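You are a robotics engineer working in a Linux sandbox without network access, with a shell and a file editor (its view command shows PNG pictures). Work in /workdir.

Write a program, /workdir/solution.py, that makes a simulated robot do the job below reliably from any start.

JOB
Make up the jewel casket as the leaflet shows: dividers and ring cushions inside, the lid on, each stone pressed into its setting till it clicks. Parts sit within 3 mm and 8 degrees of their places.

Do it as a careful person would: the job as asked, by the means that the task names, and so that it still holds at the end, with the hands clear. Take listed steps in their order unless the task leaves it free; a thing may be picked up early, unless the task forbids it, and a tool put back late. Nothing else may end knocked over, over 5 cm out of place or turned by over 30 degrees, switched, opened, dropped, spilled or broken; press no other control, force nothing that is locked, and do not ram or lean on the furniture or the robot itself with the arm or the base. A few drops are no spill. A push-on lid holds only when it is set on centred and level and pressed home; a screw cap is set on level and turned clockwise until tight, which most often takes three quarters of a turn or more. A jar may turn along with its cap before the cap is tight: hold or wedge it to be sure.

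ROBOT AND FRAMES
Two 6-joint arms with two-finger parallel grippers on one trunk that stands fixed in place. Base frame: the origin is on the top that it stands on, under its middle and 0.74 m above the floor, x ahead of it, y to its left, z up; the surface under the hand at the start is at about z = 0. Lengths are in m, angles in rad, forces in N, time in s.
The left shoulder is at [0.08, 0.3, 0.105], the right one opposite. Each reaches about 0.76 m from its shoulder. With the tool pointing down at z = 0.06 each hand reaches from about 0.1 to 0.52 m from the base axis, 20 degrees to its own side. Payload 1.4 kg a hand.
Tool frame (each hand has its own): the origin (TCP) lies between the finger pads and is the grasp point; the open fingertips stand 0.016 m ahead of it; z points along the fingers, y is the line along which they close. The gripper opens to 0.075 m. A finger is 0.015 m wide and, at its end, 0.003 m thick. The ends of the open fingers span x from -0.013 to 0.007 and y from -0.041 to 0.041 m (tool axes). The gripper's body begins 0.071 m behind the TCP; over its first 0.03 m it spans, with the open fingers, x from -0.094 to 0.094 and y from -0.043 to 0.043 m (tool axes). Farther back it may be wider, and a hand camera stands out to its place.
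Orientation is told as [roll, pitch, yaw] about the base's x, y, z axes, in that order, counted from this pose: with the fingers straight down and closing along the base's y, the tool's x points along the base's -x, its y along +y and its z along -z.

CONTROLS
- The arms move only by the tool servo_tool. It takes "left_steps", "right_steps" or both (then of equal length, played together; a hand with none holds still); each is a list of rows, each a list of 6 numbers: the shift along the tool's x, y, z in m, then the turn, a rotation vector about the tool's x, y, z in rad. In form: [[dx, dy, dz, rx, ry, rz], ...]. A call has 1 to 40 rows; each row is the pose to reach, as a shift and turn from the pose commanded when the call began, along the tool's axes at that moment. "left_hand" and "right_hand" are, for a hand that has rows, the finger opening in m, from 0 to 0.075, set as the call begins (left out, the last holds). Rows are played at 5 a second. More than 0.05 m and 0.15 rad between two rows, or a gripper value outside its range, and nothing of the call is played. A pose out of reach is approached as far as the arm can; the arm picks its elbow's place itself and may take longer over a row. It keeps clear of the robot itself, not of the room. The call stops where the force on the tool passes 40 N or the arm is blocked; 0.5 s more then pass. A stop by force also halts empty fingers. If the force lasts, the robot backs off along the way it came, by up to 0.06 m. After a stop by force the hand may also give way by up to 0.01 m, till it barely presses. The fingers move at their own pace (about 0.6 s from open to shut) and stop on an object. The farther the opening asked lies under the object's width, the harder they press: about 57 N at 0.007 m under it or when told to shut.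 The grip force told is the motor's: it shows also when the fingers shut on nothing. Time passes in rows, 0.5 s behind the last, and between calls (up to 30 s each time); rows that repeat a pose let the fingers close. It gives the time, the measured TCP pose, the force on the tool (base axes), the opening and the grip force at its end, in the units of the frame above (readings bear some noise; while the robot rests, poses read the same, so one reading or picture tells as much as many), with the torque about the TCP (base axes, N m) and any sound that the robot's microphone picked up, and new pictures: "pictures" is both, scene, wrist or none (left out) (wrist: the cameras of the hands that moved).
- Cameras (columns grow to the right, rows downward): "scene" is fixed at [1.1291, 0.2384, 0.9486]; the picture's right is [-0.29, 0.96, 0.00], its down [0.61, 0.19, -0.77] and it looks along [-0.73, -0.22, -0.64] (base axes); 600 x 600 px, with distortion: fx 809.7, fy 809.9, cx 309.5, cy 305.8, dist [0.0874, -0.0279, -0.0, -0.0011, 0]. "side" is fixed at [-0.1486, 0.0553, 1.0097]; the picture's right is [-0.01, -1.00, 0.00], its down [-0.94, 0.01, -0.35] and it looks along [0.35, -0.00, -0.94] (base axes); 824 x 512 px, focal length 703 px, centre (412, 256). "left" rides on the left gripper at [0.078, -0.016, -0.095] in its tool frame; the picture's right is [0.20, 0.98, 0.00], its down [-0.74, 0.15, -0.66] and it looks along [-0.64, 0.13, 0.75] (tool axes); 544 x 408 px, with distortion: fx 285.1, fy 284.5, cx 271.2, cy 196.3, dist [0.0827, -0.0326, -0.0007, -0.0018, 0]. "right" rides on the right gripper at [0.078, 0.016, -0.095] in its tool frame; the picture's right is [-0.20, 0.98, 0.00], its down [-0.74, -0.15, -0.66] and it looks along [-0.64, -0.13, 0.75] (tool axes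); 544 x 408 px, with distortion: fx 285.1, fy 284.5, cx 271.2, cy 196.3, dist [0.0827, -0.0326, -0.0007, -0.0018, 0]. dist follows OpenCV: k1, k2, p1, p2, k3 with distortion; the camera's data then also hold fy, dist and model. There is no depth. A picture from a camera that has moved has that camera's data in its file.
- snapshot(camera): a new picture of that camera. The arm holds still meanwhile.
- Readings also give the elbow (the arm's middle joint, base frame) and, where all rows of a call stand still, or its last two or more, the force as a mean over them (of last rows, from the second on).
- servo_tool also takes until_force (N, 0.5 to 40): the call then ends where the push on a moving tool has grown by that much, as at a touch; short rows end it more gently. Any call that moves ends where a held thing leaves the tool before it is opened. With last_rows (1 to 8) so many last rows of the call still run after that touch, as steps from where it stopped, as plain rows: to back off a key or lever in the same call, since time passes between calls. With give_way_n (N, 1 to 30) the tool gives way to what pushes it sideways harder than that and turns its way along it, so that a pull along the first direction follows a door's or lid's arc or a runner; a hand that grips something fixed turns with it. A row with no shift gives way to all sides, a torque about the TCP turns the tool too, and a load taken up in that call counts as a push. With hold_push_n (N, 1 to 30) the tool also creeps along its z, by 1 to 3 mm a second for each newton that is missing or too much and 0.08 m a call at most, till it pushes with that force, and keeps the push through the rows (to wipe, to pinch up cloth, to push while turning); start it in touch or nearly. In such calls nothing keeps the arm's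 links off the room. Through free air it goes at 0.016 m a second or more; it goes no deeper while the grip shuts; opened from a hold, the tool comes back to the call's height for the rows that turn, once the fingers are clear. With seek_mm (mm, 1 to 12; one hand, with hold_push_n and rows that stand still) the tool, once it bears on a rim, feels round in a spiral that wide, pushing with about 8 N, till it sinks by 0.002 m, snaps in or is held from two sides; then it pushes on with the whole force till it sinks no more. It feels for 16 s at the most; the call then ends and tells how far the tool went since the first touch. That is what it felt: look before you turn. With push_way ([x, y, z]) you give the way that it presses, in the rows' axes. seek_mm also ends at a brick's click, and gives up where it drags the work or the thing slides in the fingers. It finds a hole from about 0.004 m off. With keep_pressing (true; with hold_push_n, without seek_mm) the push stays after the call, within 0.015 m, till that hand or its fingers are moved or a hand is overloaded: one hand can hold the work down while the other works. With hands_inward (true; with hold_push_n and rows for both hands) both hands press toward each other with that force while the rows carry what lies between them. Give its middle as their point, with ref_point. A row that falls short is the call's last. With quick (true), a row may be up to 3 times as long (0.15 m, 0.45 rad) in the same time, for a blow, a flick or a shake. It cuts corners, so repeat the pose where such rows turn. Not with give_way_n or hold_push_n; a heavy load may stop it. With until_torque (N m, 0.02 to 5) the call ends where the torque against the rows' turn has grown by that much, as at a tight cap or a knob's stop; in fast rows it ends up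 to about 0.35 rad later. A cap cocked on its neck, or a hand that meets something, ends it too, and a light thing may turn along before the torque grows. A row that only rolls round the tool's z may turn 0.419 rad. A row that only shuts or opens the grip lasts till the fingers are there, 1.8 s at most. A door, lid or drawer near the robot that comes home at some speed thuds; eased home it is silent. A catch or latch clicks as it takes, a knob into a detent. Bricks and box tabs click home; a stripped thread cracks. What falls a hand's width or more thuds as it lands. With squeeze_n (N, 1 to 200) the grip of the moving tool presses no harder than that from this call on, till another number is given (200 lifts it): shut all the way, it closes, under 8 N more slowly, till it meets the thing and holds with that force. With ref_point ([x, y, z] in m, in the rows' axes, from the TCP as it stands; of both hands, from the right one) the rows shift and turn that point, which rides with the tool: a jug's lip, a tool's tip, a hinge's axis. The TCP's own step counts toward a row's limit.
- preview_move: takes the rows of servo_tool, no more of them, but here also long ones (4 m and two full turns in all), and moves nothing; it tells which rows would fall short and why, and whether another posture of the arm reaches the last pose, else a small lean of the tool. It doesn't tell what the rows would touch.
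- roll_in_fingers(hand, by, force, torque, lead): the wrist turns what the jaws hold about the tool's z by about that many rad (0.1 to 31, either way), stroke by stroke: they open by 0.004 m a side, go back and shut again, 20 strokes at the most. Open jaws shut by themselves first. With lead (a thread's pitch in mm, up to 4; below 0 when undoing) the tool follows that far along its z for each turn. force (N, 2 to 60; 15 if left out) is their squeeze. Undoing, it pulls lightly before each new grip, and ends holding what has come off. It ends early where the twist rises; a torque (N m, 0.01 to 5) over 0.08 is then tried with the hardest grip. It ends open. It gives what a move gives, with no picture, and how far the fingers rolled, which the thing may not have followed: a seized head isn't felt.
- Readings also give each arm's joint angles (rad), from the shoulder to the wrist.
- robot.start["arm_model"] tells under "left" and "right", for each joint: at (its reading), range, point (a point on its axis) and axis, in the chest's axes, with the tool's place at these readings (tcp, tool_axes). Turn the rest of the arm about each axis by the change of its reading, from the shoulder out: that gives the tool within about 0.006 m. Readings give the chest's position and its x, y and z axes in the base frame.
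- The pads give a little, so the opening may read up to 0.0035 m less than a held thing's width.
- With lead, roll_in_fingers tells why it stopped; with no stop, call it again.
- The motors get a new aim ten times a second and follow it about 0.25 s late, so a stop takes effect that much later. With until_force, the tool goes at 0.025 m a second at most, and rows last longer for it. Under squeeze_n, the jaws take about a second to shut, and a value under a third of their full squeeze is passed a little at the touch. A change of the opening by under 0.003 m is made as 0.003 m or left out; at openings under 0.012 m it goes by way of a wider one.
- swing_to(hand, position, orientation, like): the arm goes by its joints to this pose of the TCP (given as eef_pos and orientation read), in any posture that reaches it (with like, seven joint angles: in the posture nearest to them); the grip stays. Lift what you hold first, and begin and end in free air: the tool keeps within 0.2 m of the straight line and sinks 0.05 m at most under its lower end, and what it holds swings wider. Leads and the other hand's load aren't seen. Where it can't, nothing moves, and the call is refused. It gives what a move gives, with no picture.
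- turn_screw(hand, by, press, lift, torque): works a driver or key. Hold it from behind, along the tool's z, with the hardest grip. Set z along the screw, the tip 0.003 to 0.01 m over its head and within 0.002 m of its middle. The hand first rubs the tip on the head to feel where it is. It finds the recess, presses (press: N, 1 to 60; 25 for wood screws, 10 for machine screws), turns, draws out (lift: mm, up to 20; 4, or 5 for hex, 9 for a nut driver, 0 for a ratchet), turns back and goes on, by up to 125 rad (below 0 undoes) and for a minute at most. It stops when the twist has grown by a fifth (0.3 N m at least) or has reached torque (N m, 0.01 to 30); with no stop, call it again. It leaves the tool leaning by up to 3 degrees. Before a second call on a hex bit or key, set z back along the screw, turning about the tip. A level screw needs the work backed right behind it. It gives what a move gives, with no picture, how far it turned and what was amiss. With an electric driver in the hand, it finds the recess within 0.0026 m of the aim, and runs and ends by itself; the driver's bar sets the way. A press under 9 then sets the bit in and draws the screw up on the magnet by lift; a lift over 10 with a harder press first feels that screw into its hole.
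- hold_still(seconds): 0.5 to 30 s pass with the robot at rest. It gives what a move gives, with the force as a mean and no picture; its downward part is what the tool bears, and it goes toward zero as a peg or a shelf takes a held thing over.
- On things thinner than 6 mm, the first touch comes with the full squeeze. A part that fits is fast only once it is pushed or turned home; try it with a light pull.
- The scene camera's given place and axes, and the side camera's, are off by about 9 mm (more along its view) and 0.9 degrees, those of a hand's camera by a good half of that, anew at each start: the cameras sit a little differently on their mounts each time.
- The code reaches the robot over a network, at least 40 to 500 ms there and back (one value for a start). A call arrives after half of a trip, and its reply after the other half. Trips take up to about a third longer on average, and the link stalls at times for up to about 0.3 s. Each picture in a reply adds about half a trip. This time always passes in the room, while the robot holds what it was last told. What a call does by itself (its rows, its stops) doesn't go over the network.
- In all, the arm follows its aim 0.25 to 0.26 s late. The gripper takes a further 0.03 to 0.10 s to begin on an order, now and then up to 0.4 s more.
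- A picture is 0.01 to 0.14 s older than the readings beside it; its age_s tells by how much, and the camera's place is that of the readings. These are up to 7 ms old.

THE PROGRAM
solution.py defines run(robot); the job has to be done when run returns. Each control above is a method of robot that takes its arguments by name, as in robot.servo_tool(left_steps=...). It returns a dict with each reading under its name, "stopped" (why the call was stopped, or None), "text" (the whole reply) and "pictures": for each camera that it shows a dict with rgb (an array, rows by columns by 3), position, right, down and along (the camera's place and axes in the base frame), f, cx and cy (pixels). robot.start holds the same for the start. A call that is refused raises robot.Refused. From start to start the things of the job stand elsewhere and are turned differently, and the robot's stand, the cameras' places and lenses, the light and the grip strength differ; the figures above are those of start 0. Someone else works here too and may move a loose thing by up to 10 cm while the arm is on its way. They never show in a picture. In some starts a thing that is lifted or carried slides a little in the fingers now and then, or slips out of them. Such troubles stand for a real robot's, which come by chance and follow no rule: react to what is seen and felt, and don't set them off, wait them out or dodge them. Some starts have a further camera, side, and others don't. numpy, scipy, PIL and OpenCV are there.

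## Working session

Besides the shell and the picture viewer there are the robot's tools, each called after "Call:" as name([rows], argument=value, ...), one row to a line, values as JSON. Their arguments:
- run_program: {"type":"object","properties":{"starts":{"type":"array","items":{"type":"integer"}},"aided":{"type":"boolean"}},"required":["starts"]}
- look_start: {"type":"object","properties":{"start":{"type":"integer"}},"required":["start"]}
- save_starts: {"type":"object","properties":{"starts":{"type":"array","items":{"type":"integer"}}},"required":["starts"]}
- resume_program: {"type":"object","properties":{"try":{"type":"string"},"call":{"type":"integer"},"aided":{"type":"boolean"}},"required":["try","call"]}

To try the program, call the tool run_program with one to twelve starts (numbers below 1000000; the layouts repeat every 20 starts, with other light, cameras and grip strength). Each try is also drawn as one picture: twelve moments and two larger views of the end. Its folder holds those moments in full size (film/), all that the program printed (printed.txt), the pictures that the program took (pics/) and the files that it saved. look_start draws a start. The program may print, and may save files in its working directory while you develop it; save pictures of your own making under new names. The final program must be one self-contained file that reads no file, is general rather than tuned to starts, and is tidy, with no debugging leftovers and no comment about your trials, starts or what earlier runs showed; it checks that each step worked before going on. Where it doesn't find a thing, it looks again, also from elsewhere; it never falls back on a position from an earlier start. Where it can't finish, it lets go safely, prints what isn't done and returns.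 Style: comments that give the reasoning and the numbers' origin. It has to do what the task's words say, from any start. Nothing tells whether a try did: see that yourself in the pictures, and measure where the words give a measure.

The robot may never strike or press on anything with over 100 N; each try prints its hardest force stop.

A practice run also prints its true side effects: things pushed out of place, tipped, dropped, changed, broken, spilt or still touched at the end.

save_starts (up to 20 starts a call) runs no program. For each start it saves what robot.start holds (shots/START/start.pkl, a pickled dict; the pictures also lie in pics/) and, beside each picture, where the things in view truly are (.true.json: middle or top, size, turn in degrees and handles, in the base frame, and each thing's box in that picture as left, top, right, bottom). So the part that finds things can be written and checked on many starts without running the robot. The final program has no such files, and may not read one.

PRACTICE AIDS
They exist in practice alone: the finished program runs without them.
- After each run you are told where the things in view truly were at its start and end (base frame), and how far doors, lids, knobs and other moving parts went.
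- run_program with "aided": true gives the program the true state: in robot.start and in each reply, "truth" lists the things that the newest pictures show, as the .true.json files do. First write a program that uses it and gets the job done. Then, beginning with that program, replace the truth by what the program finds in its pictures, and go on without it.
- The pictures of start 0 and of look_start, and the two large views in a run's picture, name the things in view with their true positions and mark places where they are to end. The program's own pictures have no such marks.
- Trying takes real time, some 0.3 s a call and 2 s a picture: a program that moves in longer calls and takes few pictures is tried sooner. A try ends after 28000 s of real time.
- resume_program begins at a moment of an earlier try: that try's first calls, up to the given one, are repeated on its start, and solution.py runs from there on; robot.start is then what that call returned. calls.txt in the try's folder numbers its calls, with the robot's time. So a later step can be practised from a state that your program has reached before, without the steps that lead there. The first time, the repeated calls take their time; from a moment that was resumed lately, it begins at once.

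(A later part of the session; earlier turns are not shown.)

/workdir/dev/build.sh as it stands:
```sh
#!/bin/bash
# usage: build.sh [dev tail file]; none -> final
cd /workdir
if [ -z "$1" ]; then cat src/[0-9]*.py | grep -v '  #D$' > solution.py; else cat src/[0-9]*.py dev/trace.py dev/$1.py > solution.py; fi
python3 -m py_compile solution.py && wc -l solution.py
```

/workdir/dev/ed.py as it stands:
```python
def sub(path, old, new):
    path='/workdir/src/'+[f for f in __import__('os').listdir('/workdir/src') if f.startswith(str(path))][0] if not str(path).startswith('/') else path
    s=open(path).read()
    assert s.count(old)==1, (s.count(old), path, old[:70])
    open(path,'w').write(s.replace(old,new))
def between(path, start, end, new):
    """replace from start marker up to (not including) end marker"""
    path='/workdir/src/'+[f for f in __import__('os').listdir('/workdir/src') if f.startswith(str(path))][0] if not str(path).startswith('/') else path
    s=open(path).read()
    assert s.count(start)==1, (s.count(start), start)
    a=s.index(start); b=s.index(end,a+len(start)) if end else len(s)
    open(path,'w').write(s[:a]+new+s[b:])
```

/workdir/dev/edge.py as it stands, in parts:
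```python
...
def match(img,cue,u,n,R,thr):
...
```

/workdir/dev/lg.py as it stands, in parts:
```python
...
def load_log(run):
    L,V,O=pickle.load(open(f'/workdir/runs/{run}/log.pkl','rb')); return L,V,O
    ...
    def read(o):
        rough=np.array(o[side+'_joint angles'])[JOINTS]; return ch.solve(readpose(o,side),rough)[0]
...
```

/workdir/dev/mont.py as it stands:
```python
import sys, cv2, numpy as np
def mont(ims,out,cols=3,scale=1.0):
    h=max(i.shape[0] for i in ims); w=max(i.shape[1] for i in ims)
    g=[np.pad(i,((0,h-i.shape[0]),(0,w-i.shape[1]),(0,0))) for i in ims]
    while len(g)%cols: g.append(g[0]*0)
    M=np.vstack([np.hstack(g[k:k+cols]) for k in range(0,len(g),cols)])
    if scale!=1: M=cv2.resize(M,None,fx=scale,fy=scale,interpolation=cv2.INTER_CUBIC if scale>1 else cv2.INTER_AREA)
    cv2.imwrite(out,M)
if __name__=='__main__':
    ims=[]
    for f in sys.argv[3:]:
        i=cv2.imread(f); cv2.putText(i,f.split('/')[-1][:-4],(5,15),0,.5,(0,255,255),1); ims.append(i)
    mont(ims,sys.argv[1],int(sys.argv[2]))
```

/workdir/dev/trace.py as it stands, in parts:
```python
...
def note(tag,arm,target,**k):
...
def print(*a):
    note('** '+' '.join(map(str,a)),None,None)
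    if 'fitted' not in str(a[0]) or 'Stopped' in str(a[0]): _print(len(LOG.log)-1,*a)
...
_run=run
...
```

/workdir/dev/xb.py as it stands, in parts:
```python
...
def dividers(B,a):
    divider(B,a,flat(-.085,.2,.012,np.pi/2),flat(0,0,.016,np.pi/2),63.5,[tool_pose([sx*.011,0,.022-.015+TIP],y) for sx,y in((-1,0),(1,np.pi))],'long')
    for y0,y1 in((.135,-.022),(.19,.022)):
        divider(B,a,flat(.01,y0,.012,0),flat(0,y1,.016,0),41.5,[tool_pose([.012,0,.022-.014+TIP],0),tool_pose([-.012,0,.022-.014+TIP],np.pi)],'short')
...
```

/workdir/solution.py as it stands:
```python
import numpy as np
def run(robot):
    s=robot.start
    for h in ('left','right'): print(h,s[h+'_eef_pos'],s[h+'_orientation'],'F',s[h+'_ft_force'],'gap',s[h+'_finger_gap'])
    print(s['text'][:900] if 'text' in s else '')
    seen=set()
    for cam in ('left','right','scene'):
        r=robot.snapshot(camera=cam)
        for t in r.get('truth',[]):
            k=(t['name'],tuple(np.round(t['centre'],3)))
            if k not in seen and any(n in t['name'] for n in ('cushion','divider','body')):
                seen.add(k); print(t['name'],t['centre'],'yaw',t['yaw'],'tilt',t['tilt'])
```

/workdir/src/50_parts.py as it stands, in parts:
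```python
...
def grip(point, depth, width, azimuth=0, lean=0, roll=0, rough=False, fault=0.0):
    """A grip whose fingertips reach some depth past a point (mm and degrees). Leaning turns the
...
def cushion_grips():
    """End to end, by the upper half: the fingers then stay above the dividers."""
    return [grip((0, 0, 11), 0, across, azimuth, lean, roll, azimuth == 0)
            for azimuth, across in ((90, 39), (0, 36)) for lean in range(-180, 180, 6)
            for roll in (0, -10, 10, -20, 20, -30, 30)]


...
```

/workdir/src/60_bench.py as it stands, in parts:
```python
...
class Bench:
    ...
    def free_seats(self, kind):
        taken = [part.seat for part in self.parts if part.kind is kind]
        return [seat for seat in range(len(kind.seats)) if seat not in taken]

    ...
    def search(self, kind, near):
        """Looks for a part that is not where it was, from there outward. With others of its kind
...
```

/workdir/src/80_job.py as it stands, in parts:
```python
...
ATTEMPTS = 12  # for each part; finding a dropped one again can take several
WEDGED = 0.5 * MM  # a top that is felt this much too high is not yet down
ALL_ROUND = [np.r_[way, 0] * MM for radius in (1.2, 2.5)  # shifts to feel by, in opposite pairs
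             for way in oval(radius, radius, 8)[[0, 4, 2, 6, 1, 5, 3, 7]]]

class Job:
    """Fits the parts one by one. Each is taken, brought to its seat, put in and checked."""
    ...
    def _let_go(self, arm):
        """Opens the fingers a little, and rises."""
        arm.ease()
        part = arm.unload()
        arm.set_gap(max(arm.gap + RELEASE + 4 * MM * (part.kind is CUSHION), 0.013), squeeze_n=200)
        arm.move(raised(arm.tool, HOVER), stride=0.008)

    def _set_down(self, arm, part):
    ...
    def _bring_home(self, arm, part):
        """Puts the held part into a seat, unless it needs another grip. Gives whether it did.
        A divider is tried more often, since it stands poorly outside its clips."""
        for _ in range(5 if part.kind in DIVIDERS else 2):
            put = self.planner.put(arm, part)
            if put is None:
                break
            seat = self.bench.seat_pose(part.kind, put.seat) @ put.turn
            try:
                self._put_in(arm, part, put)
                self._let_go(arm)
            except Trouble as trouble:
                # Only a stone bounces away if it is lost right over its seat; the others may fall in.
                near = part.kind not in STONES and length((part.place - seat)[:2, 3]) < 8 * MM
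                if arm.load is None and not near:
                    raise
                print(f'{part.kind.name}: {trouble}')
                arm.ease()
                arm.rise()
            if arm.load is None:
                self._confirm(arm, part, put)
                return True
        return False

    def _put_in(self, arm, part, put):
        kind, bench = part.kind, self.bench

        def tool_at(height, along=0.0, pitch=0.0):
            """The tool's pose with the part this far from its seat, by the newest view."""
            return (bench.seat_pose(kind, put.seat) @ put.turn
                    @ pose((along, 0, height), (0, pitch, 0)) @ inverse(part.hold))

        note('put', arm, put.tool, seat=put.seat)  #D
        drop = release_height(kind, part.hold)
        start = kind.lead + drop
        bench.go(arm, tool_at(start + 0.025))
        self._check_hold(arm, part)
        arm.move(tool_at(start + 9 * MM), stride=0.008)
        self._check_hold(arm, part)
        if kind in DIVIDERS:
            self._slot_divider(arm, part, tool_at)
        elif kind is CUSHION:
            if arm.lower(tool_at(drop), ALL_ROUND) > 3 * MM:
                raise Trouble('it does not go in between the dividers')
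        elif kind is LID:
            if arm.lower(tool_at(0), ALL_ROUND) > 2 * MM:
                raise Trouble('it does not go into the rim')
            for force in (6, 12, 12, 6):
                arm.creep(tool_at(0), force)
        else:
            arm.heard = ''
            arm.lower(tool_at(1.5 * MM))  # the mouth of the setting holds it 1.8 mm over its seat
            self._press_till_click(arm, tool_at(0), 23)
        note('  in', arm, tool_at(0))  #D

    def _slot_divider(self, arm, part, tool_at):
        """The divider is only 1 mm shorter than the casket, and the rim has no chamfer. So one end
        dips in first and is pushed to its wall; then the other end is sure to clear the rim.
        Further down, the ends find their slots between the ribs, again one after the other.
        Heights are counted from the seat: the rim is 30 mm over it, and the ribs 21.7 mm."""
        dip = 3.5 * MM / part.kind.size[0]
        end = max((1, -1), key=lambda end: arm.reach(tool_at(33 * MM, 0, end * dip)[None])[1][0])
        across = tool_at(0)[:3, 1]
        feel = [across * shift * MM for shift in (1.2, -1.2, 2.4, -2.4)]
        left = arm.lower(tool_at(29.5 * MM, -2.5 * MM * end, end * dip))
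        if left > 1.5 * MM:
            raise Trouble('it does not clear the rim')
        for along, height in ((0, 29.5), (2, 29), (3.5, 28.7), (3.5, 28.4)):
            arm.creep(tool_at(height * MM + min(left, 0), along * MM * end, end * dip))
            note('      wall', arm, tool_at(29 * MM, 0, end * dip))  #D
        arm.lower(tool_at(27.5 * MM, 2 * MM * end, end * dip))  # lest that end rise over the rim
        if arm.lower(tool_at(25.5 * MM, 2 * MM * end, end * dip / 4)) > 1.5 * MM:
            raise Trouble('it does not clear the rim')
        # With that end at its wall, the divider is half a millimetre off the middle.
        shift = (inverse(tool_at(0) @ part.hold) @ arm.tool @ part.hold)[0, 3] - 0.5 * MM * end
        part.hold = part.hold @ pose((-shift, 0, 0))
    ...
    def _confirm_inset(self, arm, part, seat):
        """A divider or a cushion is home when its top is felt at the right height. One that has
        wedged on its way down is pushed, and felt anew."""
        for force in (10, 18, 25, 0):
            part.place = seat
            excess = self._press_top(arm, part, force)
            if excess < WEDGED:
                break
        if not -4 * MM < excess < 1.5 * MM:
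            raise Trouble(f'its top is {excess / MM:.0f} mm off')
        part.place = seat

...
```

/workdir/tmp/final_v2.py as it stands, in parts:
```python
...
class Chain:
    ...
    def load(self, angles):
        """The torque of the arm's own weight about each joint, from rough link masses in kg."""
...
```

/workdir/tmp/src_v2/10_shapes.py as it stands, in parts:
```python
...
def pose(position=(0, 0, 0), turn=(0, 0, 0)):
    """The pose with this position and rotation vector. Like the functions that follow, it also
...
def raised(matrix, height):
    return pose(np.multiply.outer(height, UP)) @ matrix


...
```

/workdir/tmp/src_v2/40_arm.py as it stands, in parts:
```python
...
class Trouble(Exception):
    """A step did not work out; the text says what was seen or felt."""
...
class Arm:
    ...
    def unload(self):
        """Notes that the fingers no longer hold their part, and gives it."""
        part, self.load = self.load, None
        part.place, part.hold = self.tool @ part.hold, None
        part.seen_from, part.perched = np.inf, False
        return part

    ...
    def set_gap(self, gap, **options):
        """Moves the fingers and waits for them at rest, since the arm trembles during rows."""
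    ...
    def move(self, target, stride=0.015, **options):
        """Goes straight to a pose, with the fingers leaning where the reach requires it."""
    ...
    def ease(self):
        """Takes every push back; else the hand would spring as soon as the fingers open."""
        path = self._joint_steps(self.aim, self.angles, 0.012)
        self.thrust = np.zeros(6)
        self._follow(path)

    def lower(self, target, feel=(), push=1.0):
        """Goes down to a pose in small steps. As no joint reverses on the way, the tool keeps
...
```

```bash
cd /workdir; cp tmp/final_v2.py solution.py; ls -d runs/*/ | while read d; do [ -f $d/log.pkl ] && [ -f $d/trace.txt ] && echo -n "$(basename $d):$(grep -c 'cushion: fitted' $d/trace.txt) "; done; echo; cat dev/common.py | head -30; grep -n -B3 -A22 "cushion" runs/034_start40/trace.txt | grep -A16 -B6 "  in " | head -60
```

```text
011_start8:2 012_start0:1 012_start1:0 012_start2:0 012_start3:1 012_start4:0 012_start5:0 013_start0:2 013_start1:2 013_start2:2 013_start3:1 013_start4:2 013_start5:2 014_start0:0 016_start20:0 016_start22:0 016_start23:0 016_start24:0 016_start26:0 016_start27:0 016_start30:0 016_start31:0 016_start32:0 016_start35:0 016_start38:0 016_start39:0 017_start20:0 018_start20:0 018_start22:0 018_start24:0 018_start26:0 018_start27:0 018_start30:0 018_start31:0 018_start32:0 018_start35:0 018_start38:0 018_start39:0 019_start6:2 020_start10:2 020_start11:2 020_start7:2 020_start9:2 021_start12:2 022_start53:2 022_start54:2 022_start55:2 022_start56:2 022_start57:2 022_start58:2 022_start59:2 023_start125:1 023_start40:2 023_start41:2 023_start42:2 023_start43:2 023_start44:2 023_start46:2 023_start47:2 023_start48:2 024_start125:2 024_start49:2 024_start50:2 024_start51:2 024_start52:2 024_start60:2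 024_start61:2 024_start62:2 025_start125:0 026_start105:0 026_start25:0 026_start45:0 026_start5:0 026_start65:0 026_start85:0 027_start25:0 028_start25:0 029_start25:0 030_start25:0 031_start25:0 032_start25:0 033_start105:0 033_start125:0 033_start45:0 033_start5:0 033_start65:0 033_start85:0 034_start125:2 034_start25:2 034_start40:2 034_start41:2 034_start43:2 034_start46:2 034_start50:2 034_start54:2 036_start212:2 037_start212:0 038_start220:1 039_start220:2 039_start221:2 039_start223:2 040_start226:2 040_start228:2 040_start230:2 040_start234:2 041_start221:0 041_start228:0 042_start221:0 
import sys,glob,pickle,os
sys.path.insert(0,'/workdir/dev')
for _f in sorted(glob.glob('/workdir/src/[0-9]*.py')): exec(compile(open(_f).read(),_f,'exec'),globals())
from mont import mont
VERBOSE=0
def note(tag,arm,target,**k):
    if VERBOSE: print(tag,k)
np.set_printoptions(suppress=True,linewidth=200,precision=3)
def mount0(h):
    s=1 if h=='right' else -1
    z=np.array([-.6435,-s*.1335,.7537]);x=np.array([-s*.2028,.9792,0]);M=pose([.0778,s*.0162,-.095]);M[:3,:3]=Rotation.from_matrix(np.c_[x,np.cross(z,x),z]).as_matrix();return M
def readpose(o,h): r=o[h+'_orientation']; return tool_pose(o[h+'_eef_pos'],r[2],r[1],r[0])
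def overlay(view,items,s=1.5,crop=None,gamma=.8,text=''):
    x0,y0,x1,y1=crop or (0,0,544,300)
    im=cv2.resize((255*(np.clip(view.rgb[y0:y1,x0:x1,::-1],0,255)/255.)**gamma).astype('uint8'),None,fx=s,fy=s,interpolation=cv2.INTER_CUBIC)
    for solids,place in items:
        for so in solids:
            p,_=outline(apply(place,so.corners),view.eye,3/285/s*1.5)
            for u in view.project(p):
                u=(u-[x0,y0]+.5)*s-.5
                if 0<=u[0]<im.shape[1]-1 and 0<=u[1]<im.shape[0]-1: im[int(round(u[1])),int(round(u[0]))]=(0,255,255)
    cv2.putText(im,str(text),(3,13),0,.45,(0,255,255),1)
    return im
def scatter(x,y,c=None,size=(420,380),title=''):
    x,y=np.asarray(x,float),np.asarray(y,float); im=np.full((size[1],size[0],3),255,np.uint8)
    n=lambda v:(v-v.min())/(np.ptp(v)+1e-12); col=cv2.applyColorMap((n(np.asarray(c,float))*255).astype(np.uint8)[None],cv2.COLORMAP_JET)[0] if c is not None else np.zeros((len(x),3))
    for a,b,k in zip(n(x),n(y),col): cv2.circle(im,(int(40+a*(size[0]-50)),int(size[1]-25-b*(size[1]-45))),2,tuple(int(u) for u in k),-1)
    for t,p in ((title,(60,12)),('%.3g'%x.min(),(35,size[1]-8)),('%.3g'%x.max(),(size[0]-45,size[1]-8)),('%.3g'%y.min(),(0,size[1]-25)),('%.3g'%y.max(),(0,25))): cv2.putText(im,t,p,0,.4,(0,0,0),1)
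    return im
58-  54       lower l d[-0.5 -0.3  3.6] r[-0.1 -0.1  0.2] F[0.4 0.2 0.2] sunk=2.6 aside=[0.0 0.0 0.0]
59-  55       lower l d[ 0.3 -0.8  1.8] r[ 0.2 -0.1 -0.2] F[0.7 0.6 0.7] sunk=1.8 aside=[0.0 0.0 0.0]
60-  56       lower l d[-0.6  0.4  0.3] r[ 0.2 -0.1 -0.2] F[-1.1 -0.2 -0.2] sunk=1.6 aside=[0.0 0.0 0.0]
61-  58       gap want=0.0 before=2.0 now=2.0
62-  58   closed l d[-0.1 -0.1  0.2] r[ 0.2 -0.1 -0.2] at[-85 212  35] gap=2.0 width=3.0
63-  60     track l d[-0.2  0.1  0.2] r[-0.0 -0.0  0.0] at[-85 212  35] n=63 share=0.93
64-  60     in hand n=40 share=0.89 q=0.79
65-  60   hold est[-85.3 200.0  23.1] y-90 t0 true[-85 200  23] y-90 t0 slid=[-0.3  0.1  0.0 -0.0 -0.4  0.0] gap=2.0
66-  61 put l d[-85.5 200.3  14.3] r[ 0.3 -0.0 -0.1] at[-86 212  53] seat=0
67-  66     track l d[0.7 0.3 0.1] r[0.0 0.1 0.0] at[  1  11 100] n=213 share=0.93
--
264- 283       lower l d[ 0.2 -0.3  3.9] r[-0.2  0.2  0.0] F[ 0.5 -0.2  5.1] sunk=-0.1 aside=[0.0 0.0 0.0]
265- 283   touch l d[ 0.2 -0.3 -1.1] r[-0.2  0.2  0.0] at[ 11 -21  52] across=0.87 excess=-1.1
266- 285 ** short divider: fitted
267: 285 take kind=cushion at=[108.4 260.9  21.8]
268- 285   pick l d[ -96.6 -281.6   14.2] r[ -0.3  -0.0 -29.7] at[ 12 -21  82] est[108.4 260.9  21.8] y0 t0 true[108 261  22] y162 t0 score=3.89 lean=0 gap=55.0
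269- 290     track l d[0.2 0.1 0.2] r[ 0.0 -0.1 -0.0] at[108 262  63] n=59 share=0.84
270- 290     casket lid=False n=0 share=0.0 at=[-0.4 -1.0  0.0  0.0  0.0  0.0]
271: 290     locate kind=cushion planes=[36] cost=12 margin=32 tilt=0
272- 290   pick l d[ 1.1  0.6 -4.8] r[ 21.3 -29.5 -69.2] at[108 262  63] est[107.3 260.9  22.0] y162 t0 true[108 261  22] y162 t0 score=3.83 lean=0 gap=55.0
273- 295     mount side=left share=0.9 at=[ 75.7 -17.3 -98.9]
274- 295     track l d[-1.0  0.1 -0.3] r[ 0.0  0.2 -0.1] at[106 261  68] n=55 share=0.82
275- 295     casket lid=False n=0 share=0.0 at=[-0.4 -1.0  0.0  0.0  0.0  0.0]
--
282- 301       lower l d[-0.4  0.2 -0.2] r[-0.1  0.2  0.0] F[-0.7  0.0  0.1] sunk=2.1 aside=[0.0 0.0 0.0]
283- 303       gap want=0.0 before=34.3 now=33.9
284- 304       gap want=0.0 before=33.9 now=33.9
285- 304   closed l d[-0.3  0.1 -0.2] r[-0.0  0.1  0.1] at[107 261  37] gap=33.9 width=39.0
286- 306     track l d[-0.2  0.1 -0.0] r[0.0 0.0 0.0] at[107 261  37] n=49 share=0.98
287- 306     casket lid=False n=0 share=0.0 at=[-0.4 -1.0  0.0  0.0  0.0  0.0]
288- 306     in hand planes=27 cost=61
289- 306   hold est[106.5 260.7  21.9] y162 t0 true[107 261  22] y162 t0 slid=[-1.7 -0.0  2.0 -2.9 -1.3 -4.4] gap=33.9
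290- 307 put l d[127.6 261.8  -1.6] r[ 0.4  0.3 71.6] at[107 261  54] seat=0
291- 312     track l d[-0.4 -0.2  0.3] r[-0.0 -0.0 -0.2] at[-21  -1 103] n=143 share=0.9
292- 312     casket lid=False n=136 share=0.68 at=[-0.5  0.1  0.7  0.0  0.0 -0.0]
293- 312     in hand planes=17 cost=44
294- 312   hold est[-20.9  -1.4  87.8] y90 t0 true[-21  -1  88] y90 t1 slid=[-0.5 -0.2  0.3  8.3  1.3  5.0] gap=33.9
295- 315     track l d[-0.1  0.1 -0.3] r[ 0.0  0.0 -0.1] at[-21   0  86] n=150 share=0.91
296- 315     casket lid=False n=167 share=0.66 at=[-0.5  0.1  0.9  0.0  0.1 -0.0]
297- 315     in hand planes=21 cost=48
298- 315   hold est[-21.4   0.2  70.2] y90 t0 true[-21   0  70] y90 t0 slid=[-1.7 -0.3  2.3 -0.0  3.0 -1.2] gap=33.9
--
328- 349       lower l d[ 1.2 -0.5  3.3] r[-0.2 -0.4  0.0] F[ 2.5 -2.5  4.2] sunk=0.2 aside=[0.0 0.0 0.0]
329- 350       lower l d[ 1.0 -0.6  3.2] r[ 0.0 -0.1  0.0] F[0.1 1.1 4.9] sunk=0.1 aside=[0.0 0.0 0.0]
330- 350   touch l d[ 1.0 -0.6 -1.8] r[ 0.0 -0.1  0.0] at[-19   0  49] across=1.0 excess=-1.8
331: 352 ** cushion: fitted
332: 352 take kind=cushion at=[ 34.6 337.6   9.8]
333- 352   pick l d[ -53.4 -337.9   22.6] r[-0.2 -0.1 90.1] at[-19   0  78] est[ 34.6 337.6   9.8] y0 t0 true[ 54 338  10] y5 t0 score=3.82 lean=0 gap=55.0
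334- 357     track l d[-0.0  0.3 -0.0] r[-0.0  0.0  0.1] at[ 34 338  50] n=64 share=0.76
335: 357     locate kind=cushion planes=[36] cost=7 margin=32 tilt=0
336- 357   pick l d[-19.4   0.2  -5.6] r[-25.2 -27.4  82.1] at[ 34 338  50] est[ 53.3 337.6  10.3] y5 t0 true[ 54 338  10] y5 t0 score=3.82 lean=0 gap=55.0
337- 362     mount side=left share=0.77 at=[ 75.7 -17.3 -98.9]
338- 362     track l d[-0.1 -0.6 -0.1] r[-0.0  0.0 -0.2] at[ 54 337  57] n=72 share=0.95
339: 362     locate kind=cushion planes=[36, 36] cost=21 margin=32 tilt=0
340- 362   pick l d[ 1.1 -0.3  1.2] r[-0.2 -0.4 -0.5] at[ 54 337  57] est[ 53.3 337.5  10.0] y6 t0 true[ 54 338  10] y5 t0 score=3.94 lean=0 gap=55.0
341- 364       lower l d[ 0.2 -0.5  8.6] r[ 0.1  0.5 -0.0] F[ 0.6 -0.1 -0.1] sunk=2.7 aside=[0.0 0.0 0.0]
--
344- 367       lower l d[ 0.3 -0.2  2.3] r[ 0.1 -0.4 -0.1] F[1.1 0.3 0.8] sunk=0.5 aside=[0.0 0.0 0.0]
345- 368       lower l d[-0.5 -0.5  0.1] r[-0.1  0.2 -0.1] F[-2.5  0.4  0.1] sunk=2.3 aside=[0.0 0.0 0.0]
346- 370       gap want=0.0 before=34.3 now=33.9
```

```bash
cd /workdir; cat > dev/rel.py <<'E'
from lg import *
import re
# how the hand moves between the end of the lowering and the opened fingers
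rows={}
for d in sorted(glob.glob('/workdir/runs/0[234]*/')):
    run=d.split('/')[-2]
    if not os.path.exists(d+'log.pkl') or run<'022': continue
    T=open(d+'trace.txt').read().splitlines(); L=None; kind=None
    for l in T:
        m=re.search(r'take kind=(\w+)',l)
        if m: kind=m[1]
        m=re.match(r'\s*(\d+)   in (\w) d\[(.*?)\]',l)
        if m:
            if L is None: L,V,O=load_log(run)
            i=int(m[1]); side={'l':'left','r':'right'}[m[2]]
            j=i+1
            while j<len(L) and not (side+'_hand' in L[j][1]): j+=1
            if j>i+3 or j+1>=len(L): continue
            P=[np.array(L[k][2][side+'_eef_pos'])*1e3 for k in (i,j-1,j+1)]
            rows.setdefault(kind,[]).append((run,i,np.array(m[3].split(),float),P[1]-P[0],P[2]-P[1],L[j+1][2][side+'_finger_gap']*1e3,L[j][1][side+'_hand']*1e3,L[j][2]['time_s']-L[j-1][2]['time_s']))
pickle.dump(rows,open('/workdir/tmp/rel.pkl','wb'))
for k,R in rows.items():
    e=np.array([r[3] for r in R]); o=np.array([r[4] for r in R]); d=np.array([r[2] for r in R])
    print(k,len(R),'at end',d.mean(0),d.std(0),'\n   ease',e.mean(0),e.std(0),' open',o.mean(0),o.std(0),'\n   sum sd',(e+o).std(0),'min',(e+o).min(0),'max',(e+o).max(0),'gap short max',max(r[6]-r[5] for r in R),'dur max',max(r[7] for r in R))
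E
python3 dev/rel.py
```

```text
long 41 at end [-0.012  0.041 -0.078] [0.254 0.314 0.581] 
   ease [ 0.017 -0.078 -0.102] [0.531 0.595 0.747]  open [ 0.012 -0.061 -0.18 ] [0.474 0.543 0.63 ] 
   sum sd [0.543 0.692 1.088] min [-1.5 -1.9 -2.7] max [1.3 1.8 3.5] gap short max 0.09999999999999964 dur max 1.3000000000000114
short 82 at end [ 0.076  0.04  -0.244] [0.326 0.243 0.501] 
   ease [ 0.488 -0.087 -0.048] [0.462 0.48  0.591]  open [-0.177  0.032 -0.207] [0.636 0.532 0.758] 
   sum sd [0.628 0.713 0.992] min [-1.1 -2.1 -2.5] max [1.8 1.7 2.8] gap short max 0.09999999999999964 dur max 1.5
cushion 70 at end [-0.194  0.239 13.659] [0.45  0.547 1.519] 
   ease [-0.16  -0.256 -0.307] [0.707 0.665 1.035]  open [ 0.037 -0.021  0.076] [0.516 0.532 0.746] 
   sum sd [0.822 0.824 1.052] min [-2.1 -2.8 -3.6] max [2.2 2.1 2.3] gap short max 7.3999999999999915 dur max 5.600000000000023
lid 41 at end [ 0.049  0.02  -0.702] [0.312 0.244 0.477] 
   ease [-0.21  -0.1    0.846] [0.664 0.795 0.863]  open [0.146 0.1   0.91 ] [0.66  0.695 0.979] 
   sum sd [0.999 1.088 1.426] min [-2.9 -2.8  0.1] max [1.9 2.9 7.4] gap short max 0.30000000000000426 dur max 1.5
turquoise 174 at end [-0.383  0.336 -1.925] [1.181 1.054 1.058] 
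   ease [ 0.455 -0.12   2.079] [1.008 0.934 1.007]  open [-0.117  0.075 -0.937] [0.62  0.552 0.949] 
   sum sd [0.924 0.794 1.068] min [-1.8 -2.4 -1.9] max [3.1 2.  4.6] gap short max 0.30000000000000426 dur max 1.7999999999999545
carnelian 86 at end [-0.497  0.758 -2.123] [0.415 1.133 0.943] 
   ease [ 0.531 -0.502  2.092] [0.672 0.962 0.894]  open [-0.069  0.198 -0.864] [0.599 0.599 0.728] 
   sum sd [0.644 0.876 0.854] min [-1.1 -2.5 -0.9] max [2.5 2.2 3. ] gap short max 0.30000000000000426 dur max 2.0
lapis 84 at end [-0.229  0.3   -1.726] [0.808 0.799 0.883] 
   ease [0.056 0.136 1.917] [0.821 0.815 0.89 ]  open [-0.055 -0.013 -0.796] [0.641 0.534 0.938] 
   sum sd [0.764 0.847 1.116] min [-2.  -2.3 -1.7] max [1.8 3.5 5.9] gap short max 0.3000000000000007 dur max 2.0
amethyst 40 at end [-0.307  0.107 -1.595] [1.115 1.147 0.786] 
   ease [0.378 0.35  2.023] [0.91  0.998 0.923]  open [-0.19 -0.   -0.79] [0.488 0.553 0.773] 
   sum sd [0.794 0.941 1.027] min [-1.7 -2.1 -0.7] max [2.3 2.3 3.7] gap short max 0.20000000000000284 dur max 1.7999999999999545
```

```bash
cd /workdir; cat > dev/peek2.py <<'E'
import numpy as np
def show(robot,tag):
    r=robot.hold_still(seconds=0.5); r=robot.snapshot(camera='left'); T=r.get('truth',[])+robot.snapshot(camera='scene').get('truth',[])
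    c=[t for t in T if 'cushion' in t['name'] and t['centre'][0]>.32]
    print(tag,r['left_eef_pos'],'gap',r['left_finger_gap'],'grip',r['left_gripper_force'],[(t['centre'],t['tilt'],t['size']) for t in c[:1]])
def run(robot):
    show(robot,'start')
    for sq in (12,8,5,3,2):
        robot.servo_tool(left_steps=[[0]*6],left_hand=0,squeeze_n=sq); show(robot,'squeeze %d'%sq)
    robot.servo_tool(left_steps=[[0]*6],left_hand=0,squeeze_n=20); show(robot,'squeeze 20')
    for g in (.035,.038):
        robot.servo_tool(left_steps=[[0]*6],left_hand=g); show(robot,'gap %g'%g)
E
cp dev/peek2.py solution.py
```

```text
(no output)
```

Call:
resume_program(try="044_start254", call=406, aided=true)

```text
start 254: the program crashed; ended at 468 s after 3 calls; force stops 0; side effects: casket cushion1 is still touched; picture: runs/050_start254/film.png
truly, at the start (base frame, m): long divider middle [0.23, 0.102, 0.023], turned -90.0 degrees; short divider middle [0.325, 0.037, 0.023], turned 0.0 degrees; short divider middle [0.325, 0.092, 0.023], turned 0.0 degrees; ring cushion middle [0.356, 0.169, 0.022], turned -124.0 degrees; ring cushion middle [0.368, 0.24, 0.01], turned -149.0 degrees; casket lid middle [0.377, -0.273, 0.027], turned -90.0 degrees; round turquoise stone middle [0.156, -0.219, 0.007], turned 146.0 degrees; round turquoise stone middle [0.17, -0.093, 0.007], turned -33.0 degrees; round turquoise stone middle [0.255, -0.437, 0.007], turned 21.0 degrees; round turquoise stone middle [0.223, -0.384, 0.019], turned -35.0 degrees; oval carnelian stone middle [0.156, -0.342, 0.007], turned 106.0 degrees; oval carnelian stone middle [0.202, -0.427, 0.007], turned -12.0 degrees; square lapis stone middle [0.388, -0.406, 0.019], turned -104.0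 degrees; square lapis stone middle [0.349, -0.398, 0.019], turned 82.0 degrees; round amethyst stone middle [0.283, -0.291, 0.019], turned -156.0 degrees; casket leaflet middle [0.569, -0.076, 0.133], turned -95.0 degrees
truly, at the end (base frame, m): long divider middle [0.315, -0.098, 0.027], turned -90.0 degrees; short divider middle [0.315, -0.121, 0.027], turned 0.0 degrees; short divider middle [0.315, -0.076, 0.027], turned 0.0 degrees; ring cushion middle [0.295, -0.098, 0.026], turned -91.0 degrees; ring cushion middle [0.336, -0.098, 0.042], turned -90.0 degrees; casket lid middle [0.377, -0.273, 0.027], turned -90.0 degrees; round turquoise stone middle [0.156, -0.219, 0.007], turned 146.0 degrees; round turquoise stone middle [0.17, -0.093, 0.007], turned -33.0 degrees; round turquoise stone middle [0.255, -0.437, 0.007], turned 21.0 degrees; round turquoise stone middle [0.223, -0.384, 0.019], turned -35.0 degrees; oval carnelian stone middle [0.156, -0.342, 0.007], turned 106.0 degrees; oval carnelian stone middle [0.202, -0.427, 0.007], turned -12.0 degrees; square lapis stone middle [0.388, -0.406, 0.019], turned -104.0 degrees; square lapis stone middle [0.349, -0.398, 0.019], turned 82.0 degrees; round amethyst stone middle [0.283, -0.291, 0.019], turned -156.0 degrees; casket body middle [0.315, -0.098, 0.029], turned -90.0 degrees
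Traceback (most recent call last):
  File "solution.py", line 7, in run
    show(robot,'start')
    ~~~~^^^^^^^^^^^^^^^
  File "solution.py", line 5, in show
    print(tag,r['left_eef_pos'],'gap',r['left_finger_gap'],'grip',r['left_gripper_force'],[(t['centre'],t['tilt'],t['size']) for t in c[:1]])
              ~^^^^^^^^^^^^^^^^
KeyError: 'left_eef_pos'
```

```bash
cd /workdir; sed -i "s/r=robot.hold_still(seconds=0.5); r=robot.snapshot(camera='left'); T=r.get('truth',\[\])+/r=robot.hold_still(seconds=1); T=robot.snapshot(camera='left').get('truth',[])+/; s/t\['size'\]/t.get('size')/" dev/peek2.py; cp dev/peek2.py solution.py; head -4 solution.py
```

```text
import numpy as np
def show(robot,tag):
    r=robot.hold_still(seconds=1); T=robot.snapshot(camera='left').get('truth',[])+robot.snapshot(camera='scene').get('truth',[])
    c=[t for t in T if 'cushion' in t['name'] and t['centre'][0]>.32]
```

Call:
resume_program(try="044_start254", call=406, aided=true)

```text
start 254: the program ran to its end; ended at 491 s after 35 calls; force stops 0; side effects: none; picture: runs/051_start254/film.png
truly, at the start (base frame, m): long divider middle [0.23, 0.102, 0.023], turned -90.0 degrees; short divider middle [0.325, 0.037, 0.023], turned 0.0 degrees; short divider middle [0.325, 0.092, 0.023], turned 0.0 degrees; ring cushion middle [0.356, 0.169, 0.022], turned -124.0 degrees; ring cushion middle [0.368, 0.24, 0.01], turned -149.0 degrees; casket lid middle [0.377, -0.273, 0.027], turned -90.0 degrees; round turquoise stone middle [0.156, -0.219, 0.007], turned 146.0 degrees; round turquoise stone middle [0.17, -0.093, 0.007], turned -33.0 degrees; round turquoise stone middle [0.255, -0.437, 0.007], turned 21.0 degrees; round turquoise stone middle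 [0.223, -0.384, 0.019], turned -35.0 degrees; oval carnelian stone middle [0.156, -0.342, 0.007], turned 106.0 degrees; oval carnelian stone middle [0.202, -0.427, 0.007], turned -12.0 degrees; square lapis stone middle [0.388, -0.406, 0.019], turned -104.0 degrees; square lapis stone middle [0.349, -0.398, 0.019], turned 82.0 degrees; round amethyst stone middle [0.283, -0.291, 0.019], turned -156.0 degrees; casket leaflet middle [0.569, -0.076, 0.133], turned -95.0 degrees
truly, at the end (base frame, m): long divider middle [0.315, -0.098, 0.027], turned -90.0 degrees; short divider middle [0.315, -0.121, 0.027], turned 0.0 degrees; short divider middle [0.315, -0.076, 0.027], turned 0.0 degrees; ring cushion middle [0.295, -0.098, 0.026], turned -91.0 degrees; ring cushion middle [0.336, -0.097, 0.026], turned -88.0 degrees; casket lid middle [0.377, -0.273, 0.027], turned -90.0 degrees; round turquoise stone middle [0.156, -0.219, 0.007], turned 146.0 degrees; round turquoise stone middle [0.17, -0.093, 0.007], turned -33.0 degrees; round turquoise stone middle [0.255, -0.437, 0.007], turned 21.0 degrees; round turquoise stone middle [0.223, -0.384, 0.019], turned -35.0 degrees; oval carnelian stone middle [0.156, -0.342, 0.007], turned 106.0 degrees; oval carnelian stone middle [0.202, -0.427, 0.007], turned -12.0 degrees; square lapis stone middle [0.388, -0.406, 0.019], turned -104.0 degrees; square lapis stone middle [0.349, -0.398, 0.019], turned 82.0 degrees; round amethyst stone middle [0.283, -0.291, 0.019], turned -156.0 degrees; casket body middle [0.315, -0.098, 0.029], turned -90.0 degrees
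start [0.3307, -0.0985, 0.0629] gap 0.0338 grip 15.3 [([0.336, -0.098, 0.042], 0, [0.04, 0.036, 0.02])]
squeeze 12 [0.3309, -0.0985, 0.0633] gap 0.0338 grip 15.5 [([0.336, -0.098, 0.042], 0, [0.04, 0.036, 0.02])]
squeeze 8 [0.3305, -0.0983, 0.0635] gap 0.0346 grip 12.1 [([0.336, -0.098, 0.043], 0, [0.04, 0.036, 0.02])]
squeeze 5 [0.3306, -0.0981, 0.0638] gap 0.0353 grip 8.9 [([0.336, -0.098, 0.043], 0, [0.04, 0.036, 0.02])]
squeeze 3 [0.3312, -0.0976, 0.0625] gap 0.036 grip 6.5 [([0.336, -0.098, 0.042], 0, [0.04, 0.036, 0.02])]
squeeze 2 [0.3307, -0.0977, 0.0642] gap 0.0364 grip 5.4 [([0.336, -0.097, 0.043], 0, [0.04, 0.036, 0.02])]
squeeze 20 [0.331, -0.0979, 0.0637] gap 0.0338 grip 16.3 [([0.336, -0.098, 0.043], 0, [0.04, 0.036, 0.02])]
gap 0.035 [0.3317, -0.098, 0.0648] gap 0.0349 grip 0.2 [([0.336, -0.097, 0.026], 0, [0.04, 0.036, 0.02])]
gap 0.038 [0.3322, -0.0986, 0.0655] gap 0.0378 grip 0.0 [([0.336, -0.097, 0.026], 0, [0.04, 0.036, 0.02])]
```

```bash
cd /workdir; cp tmp/final_v2.py solution.py; python3 - <<'E'
import glob,re
for f in sorted(glob.glob('/workdir/runs/0[234]*/trace.txt')):
    kind=None; ex=[]
    for l in open(f):
        m=re.search(r'take kind=(\w+)',l)
        if m: kind=m[1]
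        m=re.search(r'  touch .*excess=([-\d.]+)',l)
        if m: ex.append(float(m[1]))
        if '**' in l:
            if kind in('cushion','long','short') and ex and (len(ex)>1 or ex[0]>.3): print(f.split('/')[-2],kind,ex,l.strip())
            ex=[]
E
python3 - <<'E'
import pickle
R=pickle.load(open('/workdir/tmp/rel.pkl','rb'))['cushion']
print([(r[0],r[1],r[2].round(1).tolist(),r[3].round(1).tolist(),r[4].round(1).tolist(),r[5]) for r in R if r[6]-r[5]>1])
import numpy as np
print(np.percentile([r[2][2] for r in R],[0,10,50,90,100]))
E
```

```text
023_start125 cushion [7.0] 338 ** cushion: its top is 7 mm off
039_start221 cushion [12.8, -1.8] 389 ** cushion: fitted
[('024_start50', 483, [0.7, -0.1, 15.9], [-0.6, 0.3, -4.1], [0.0, -0.7, 0.5], 36.5)]
[10.9  12.08 13.4  15.22 19.3 ]
```

```bash
cd /workdir; python3 - <<'E'
import sys; sys.path.insert(0,'dev')
from ed import *
sub('80',"""        part = arm.unload()
        arm.set_gap(max(arm.gap + RELEASE + 4 * MM * (part.kind is CUSHION), 0.013), squeeze_n=200)
        arm.move(raised(arm.tool, HOVER), stride=0.008)
""","""        arm.set_gap(max(arm.unload().kind.spring + arm.gap + RELEASE, 0.013), squeeze_n=200)
        arm.move(raised(arm.tool, HOVER), stride=0.008)
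""".replace("arm.set_gap(max(arm.unload().kind.spring + arm.gap + RELEASE, 0.013), squeeze_n=200)","part = arm.unload()\n        arm.set_gap(max(arm.gap + RELEASE + SPRING_BACK * (part.kind is CUSHION), 0.013), squeeze_n=200)"))
sub('80',"""WEDGED = 0.5 * MM  # a top that is felt this much too high is not yet down
""","""WEDGED = 0.5 * MM  # a top that is felt this much too high is not yet down
SPRING_BACK = 4 * MM  # by which a cushion widens once it is let go
""")
sub('80',"""                self._put_in(arm, part, put)
                self._let_go(arm)
""","""                self._put_in(arm, part, put)
""")
sub('80',"""    def _put_in(self, arm, part, put):
        kind, bench = part.kind, self.bench
""","""    def _put_in(self, arm, part, put):
        \"\"\"Takes the held part down into a seat, and lets go of it.\"\"\"
        kind, bench = part.kind, self.bench
""")
sub('80',"""        if kind in DIVIDERS:
            self._slot_divider(arm, part, tool_at)
        elif kind is CUSHION:
            if arm.lower(tool_at(drop), ALL_ROUND) > 3 * MM:
                raise Trouble('it does not go in between the dividers')
        elif kind is LID:
""","""        if kind is CUSHION:
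            self._drop_cushion(arm, tool_at(drop))
            return
        if kind in DIVIDERS:
            self._slot_divider(arm, part, tool_at)
        elif kind is LID:
""")
sub('80',"""        note('  in', arm, tool_at(0))  #D

""","""        note('  in', arm, tool_at(0))  #D
        self._let_go(arm)

    @staticmethod
    def _drop_cushion(arm, goal):
        \"\"\"The fingers open right where the way down ends, since any further move would let the
        hand stray by some millimetres. Too high, the cushion tips over a rib. Too low, the fingertips
        jam between the dividers and would lift the casket; they are then drawn together first.\"\"\"
        left = arm.lower(goal, ALL_ROUND)
        if left > 3 * MM:
            raise Trouble('it does not go in between the dividers')
        note('  in', arm, goal)  #D
        held = arm.gap
        arm.unload()
        arm.set_gap(held + RELEASE + SPRING_BACK)
        note('  dropped', arm, goal, gap=round(arm.gap * 1e3, 1))  #D
        if arm.gap < held + RELEASE:
            arm.set_gap(held - 3 * MM)
        arm.ease()
        arm.move(raised(arm.tool, HOVER), stride=0.008, squeeze_n=200)

""")
sub('80','''        """A divider or a cushion is home when its top is felt at the right height. One that has
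        wedged on its way down is pushed, and felt anew."""
        for force in (10, 18, 25, 0):
''','''        """A divider or a cushion is home when its top is felt at the right height. One that has
        stuck on its way down is pushed, and felt anew; a tipped cushion only gently, lest it wedge."""
        for force in (10, 0) if part.kind is CUSHION else (10, 18, 25, 0):
''')
sub('50','''    """End to end, by the upper half: the fingers then stay above the dividers."""
    return [grip((0, 0, 11), 0, across, azimuth, lean, roll, azimuth == 0)
            for azimuth, across in ((90, 39), (0, 36)) for lean in range(-180, 180, 6)
            for roll in (0, -10, 10, -20, 20, -30, 30)]
''','''    """End to end, by the upper half: the fingers then stay above the dividers. One that stands
    tipped in a compartment is drawn out by the edge that sticks up."""
    sides = (90, 39), (0, 36)
    return ([grip((0, 0, 11), 0, across, azimuth, lean, roll, azimuth == 0)
             for azimuth, across in sides for lean in range(-180, 180, 6)
             for roll in (0, -10, 10, -20, 20, -30, 30)]
            + [grip((x, y, z), depth, across, azimuth, lean, rough=True, fault=1 - depth / 10)
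               for (azimuth, across), (x, y) in zip(sides, ((0, 11), (13, 0))) for z in (6, 14)
               for lean in range(-180, 180, 12) for depth in (1, 4)])
''')
E
cat > dev/x11.py <<'E'
# dividers and cushions only; every cushion is first let go too high and off its line
def experiment(robot):
    global KIT
    KIT=DIVIDERS+[CUSHION]
    rng=np.random.default_rng(int(abs(robot.start['right_eef_pos'][0])*1e6))
    drop=Job._drop_cushion; done=set(); J=[]
    init=Job.__init__
    def init2(s,r): init(s,r); J.append(s)
    Job.__init__=init2
    def faulty(arm,goal):
        key=len(J[0].bench.free_seats(CUSHION))
        if key not in done:
            done.add(key); a=rng.uniform(0,2*np.pi); r=rng.uniform(3,6)
            d=np.array((r*np.cos(a),r*np.sin(a),11)) if rng.random()<.8 else np.array((0,0,-3.5))
            print('off',np.round(d)); goal=pose(d*MM)@goal
        return drop(arm,goal)
    Job._drop_cushion=staticmethod(faulty)
    _run(robot)
E
grep -n "def _let_go" -A8 src/80_job.py; bash dev/build.sh x11
```

```text
145:    def _let_go(self, arm):
146-        """Opens the fingers a little, and rises."""
147-        arm.ease()
148-        part = arm.unload()
149-        arm.set_gap(max(arm.gap + RELEASE + SPRING_BACK * (part.kind is CUSHION), 0.013), squeeze_n=200)
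150-        arm.move(raised(arm.tool, HOVER), stride=0.008)
151-
152-    def _set_down(self, arm, part):
153-        """Sets a part on a free place of the mat, to be taken anew; failing that, where it was."""
2663 solution.py
```

Call:
run_program(starts=[254], aided=true)

```text
start 254: the program ran to its end; ended at 462 s after 408 calls; force stops 0; side effects: none; picture: runs/052_start254/film.png
truly, at the start (base frame, m): long divider middle [0.23, 0.102, 0.023], turned -90.0 degrees; short divider middle [0.325, 0.037, 0.023], turned 0.0 degrees; short divider middle [0.325, 0.092, 0.023], turned 0.0 degrees; ring cushion middle [0.356, 0.169, 0.022], turned -124.0 degrees; ring cushion middle [0.368, 0.24, 0.01], turned -149.0 degrees; casket lid middle [0.377, -0.273, 0.027], turned -90.0 degrees; round turquoise stone middle [0.156, -0.219, 0.007], turned 146.0 degrees; round turquoise stone middle [0.17, -0.093, 0.007], turned -33.0 degrees; round turquoise stone middle [0.255, -0.437, 0.007], turned 21.0 degrees; round turquoise stone middle [0.223, -0.384, 0.019], turned -35.0 degrees; oval carnelian stone middle [0.156, -0.342, 0.007], turned 106.0 degrees; oval carnelian stone middle [0.202, -0.427, 0.007], turned -12.0 degrees; square lapis stone middle [0.388, -0.406, 0.019], turned -104.0 degrees; square lapis stone middle [0.349, -0.398, 0.019], turned 82.0 degrees; round amethyst stone middle [0.283, -0.291, 0.019], turned -156.0 degrees; casket leaflet middle [0.569, -0.076, 0.133], turned -95.0 degrees
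truly, at the end (base frame, m): long divider middle [0.315, -0.098, 0.027], turned -90.0 degrees; short divider middle [0.314, -0.12, 0.028], turned 0.0 degrees; short divider middle [0.315, -0.076, 0.027], turned 0.0 degrees; ring cushion middle [0.294, -0.098, 0.026], turned -90.0 degrees; ring cushion middle [0.336, -0.099, 0.026], turned -92.0 degrees; casket lid middle [0.377, -0.273, 0.027], turned -90.0 degrees; round turquoise stone middle [0.156, -0.219, 0.007], turned 146.0 degrees; round turquoise stone middle [0.17, -0.093, 0.007], turned -33.0 degrees; round turquoise stone middle [0.255, -0.437, 0.007], turned 21.0 degrees; round turquoise stone middle [0.223, -0.384, 0.019], turned -35.0 degrees; oval carnelian stone middle [0.156, -0.342, 0.007], turned 106.0 degrees; oval carnelian stone middle [0.202, -0.427, 0.007], turned -12.0 degrees; square lapis stone middle [0.388, -0.406, 0.019], turned -104.0 degrees; square lapis stone middle [0.349, -0.398, 0.019], turned 82.0 degrees; round amethyst stone middle [0.283, -0.291, 0.019], turned -156.0 degrees; casket body middle [0.315, -0.098, 0.029], turned -90.0 degrees
300 off [ 0.0  0.0 -4.0]
368 off [ 3.0 -2.0 11.0]
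calls 409 pics 48 cpu 37
```

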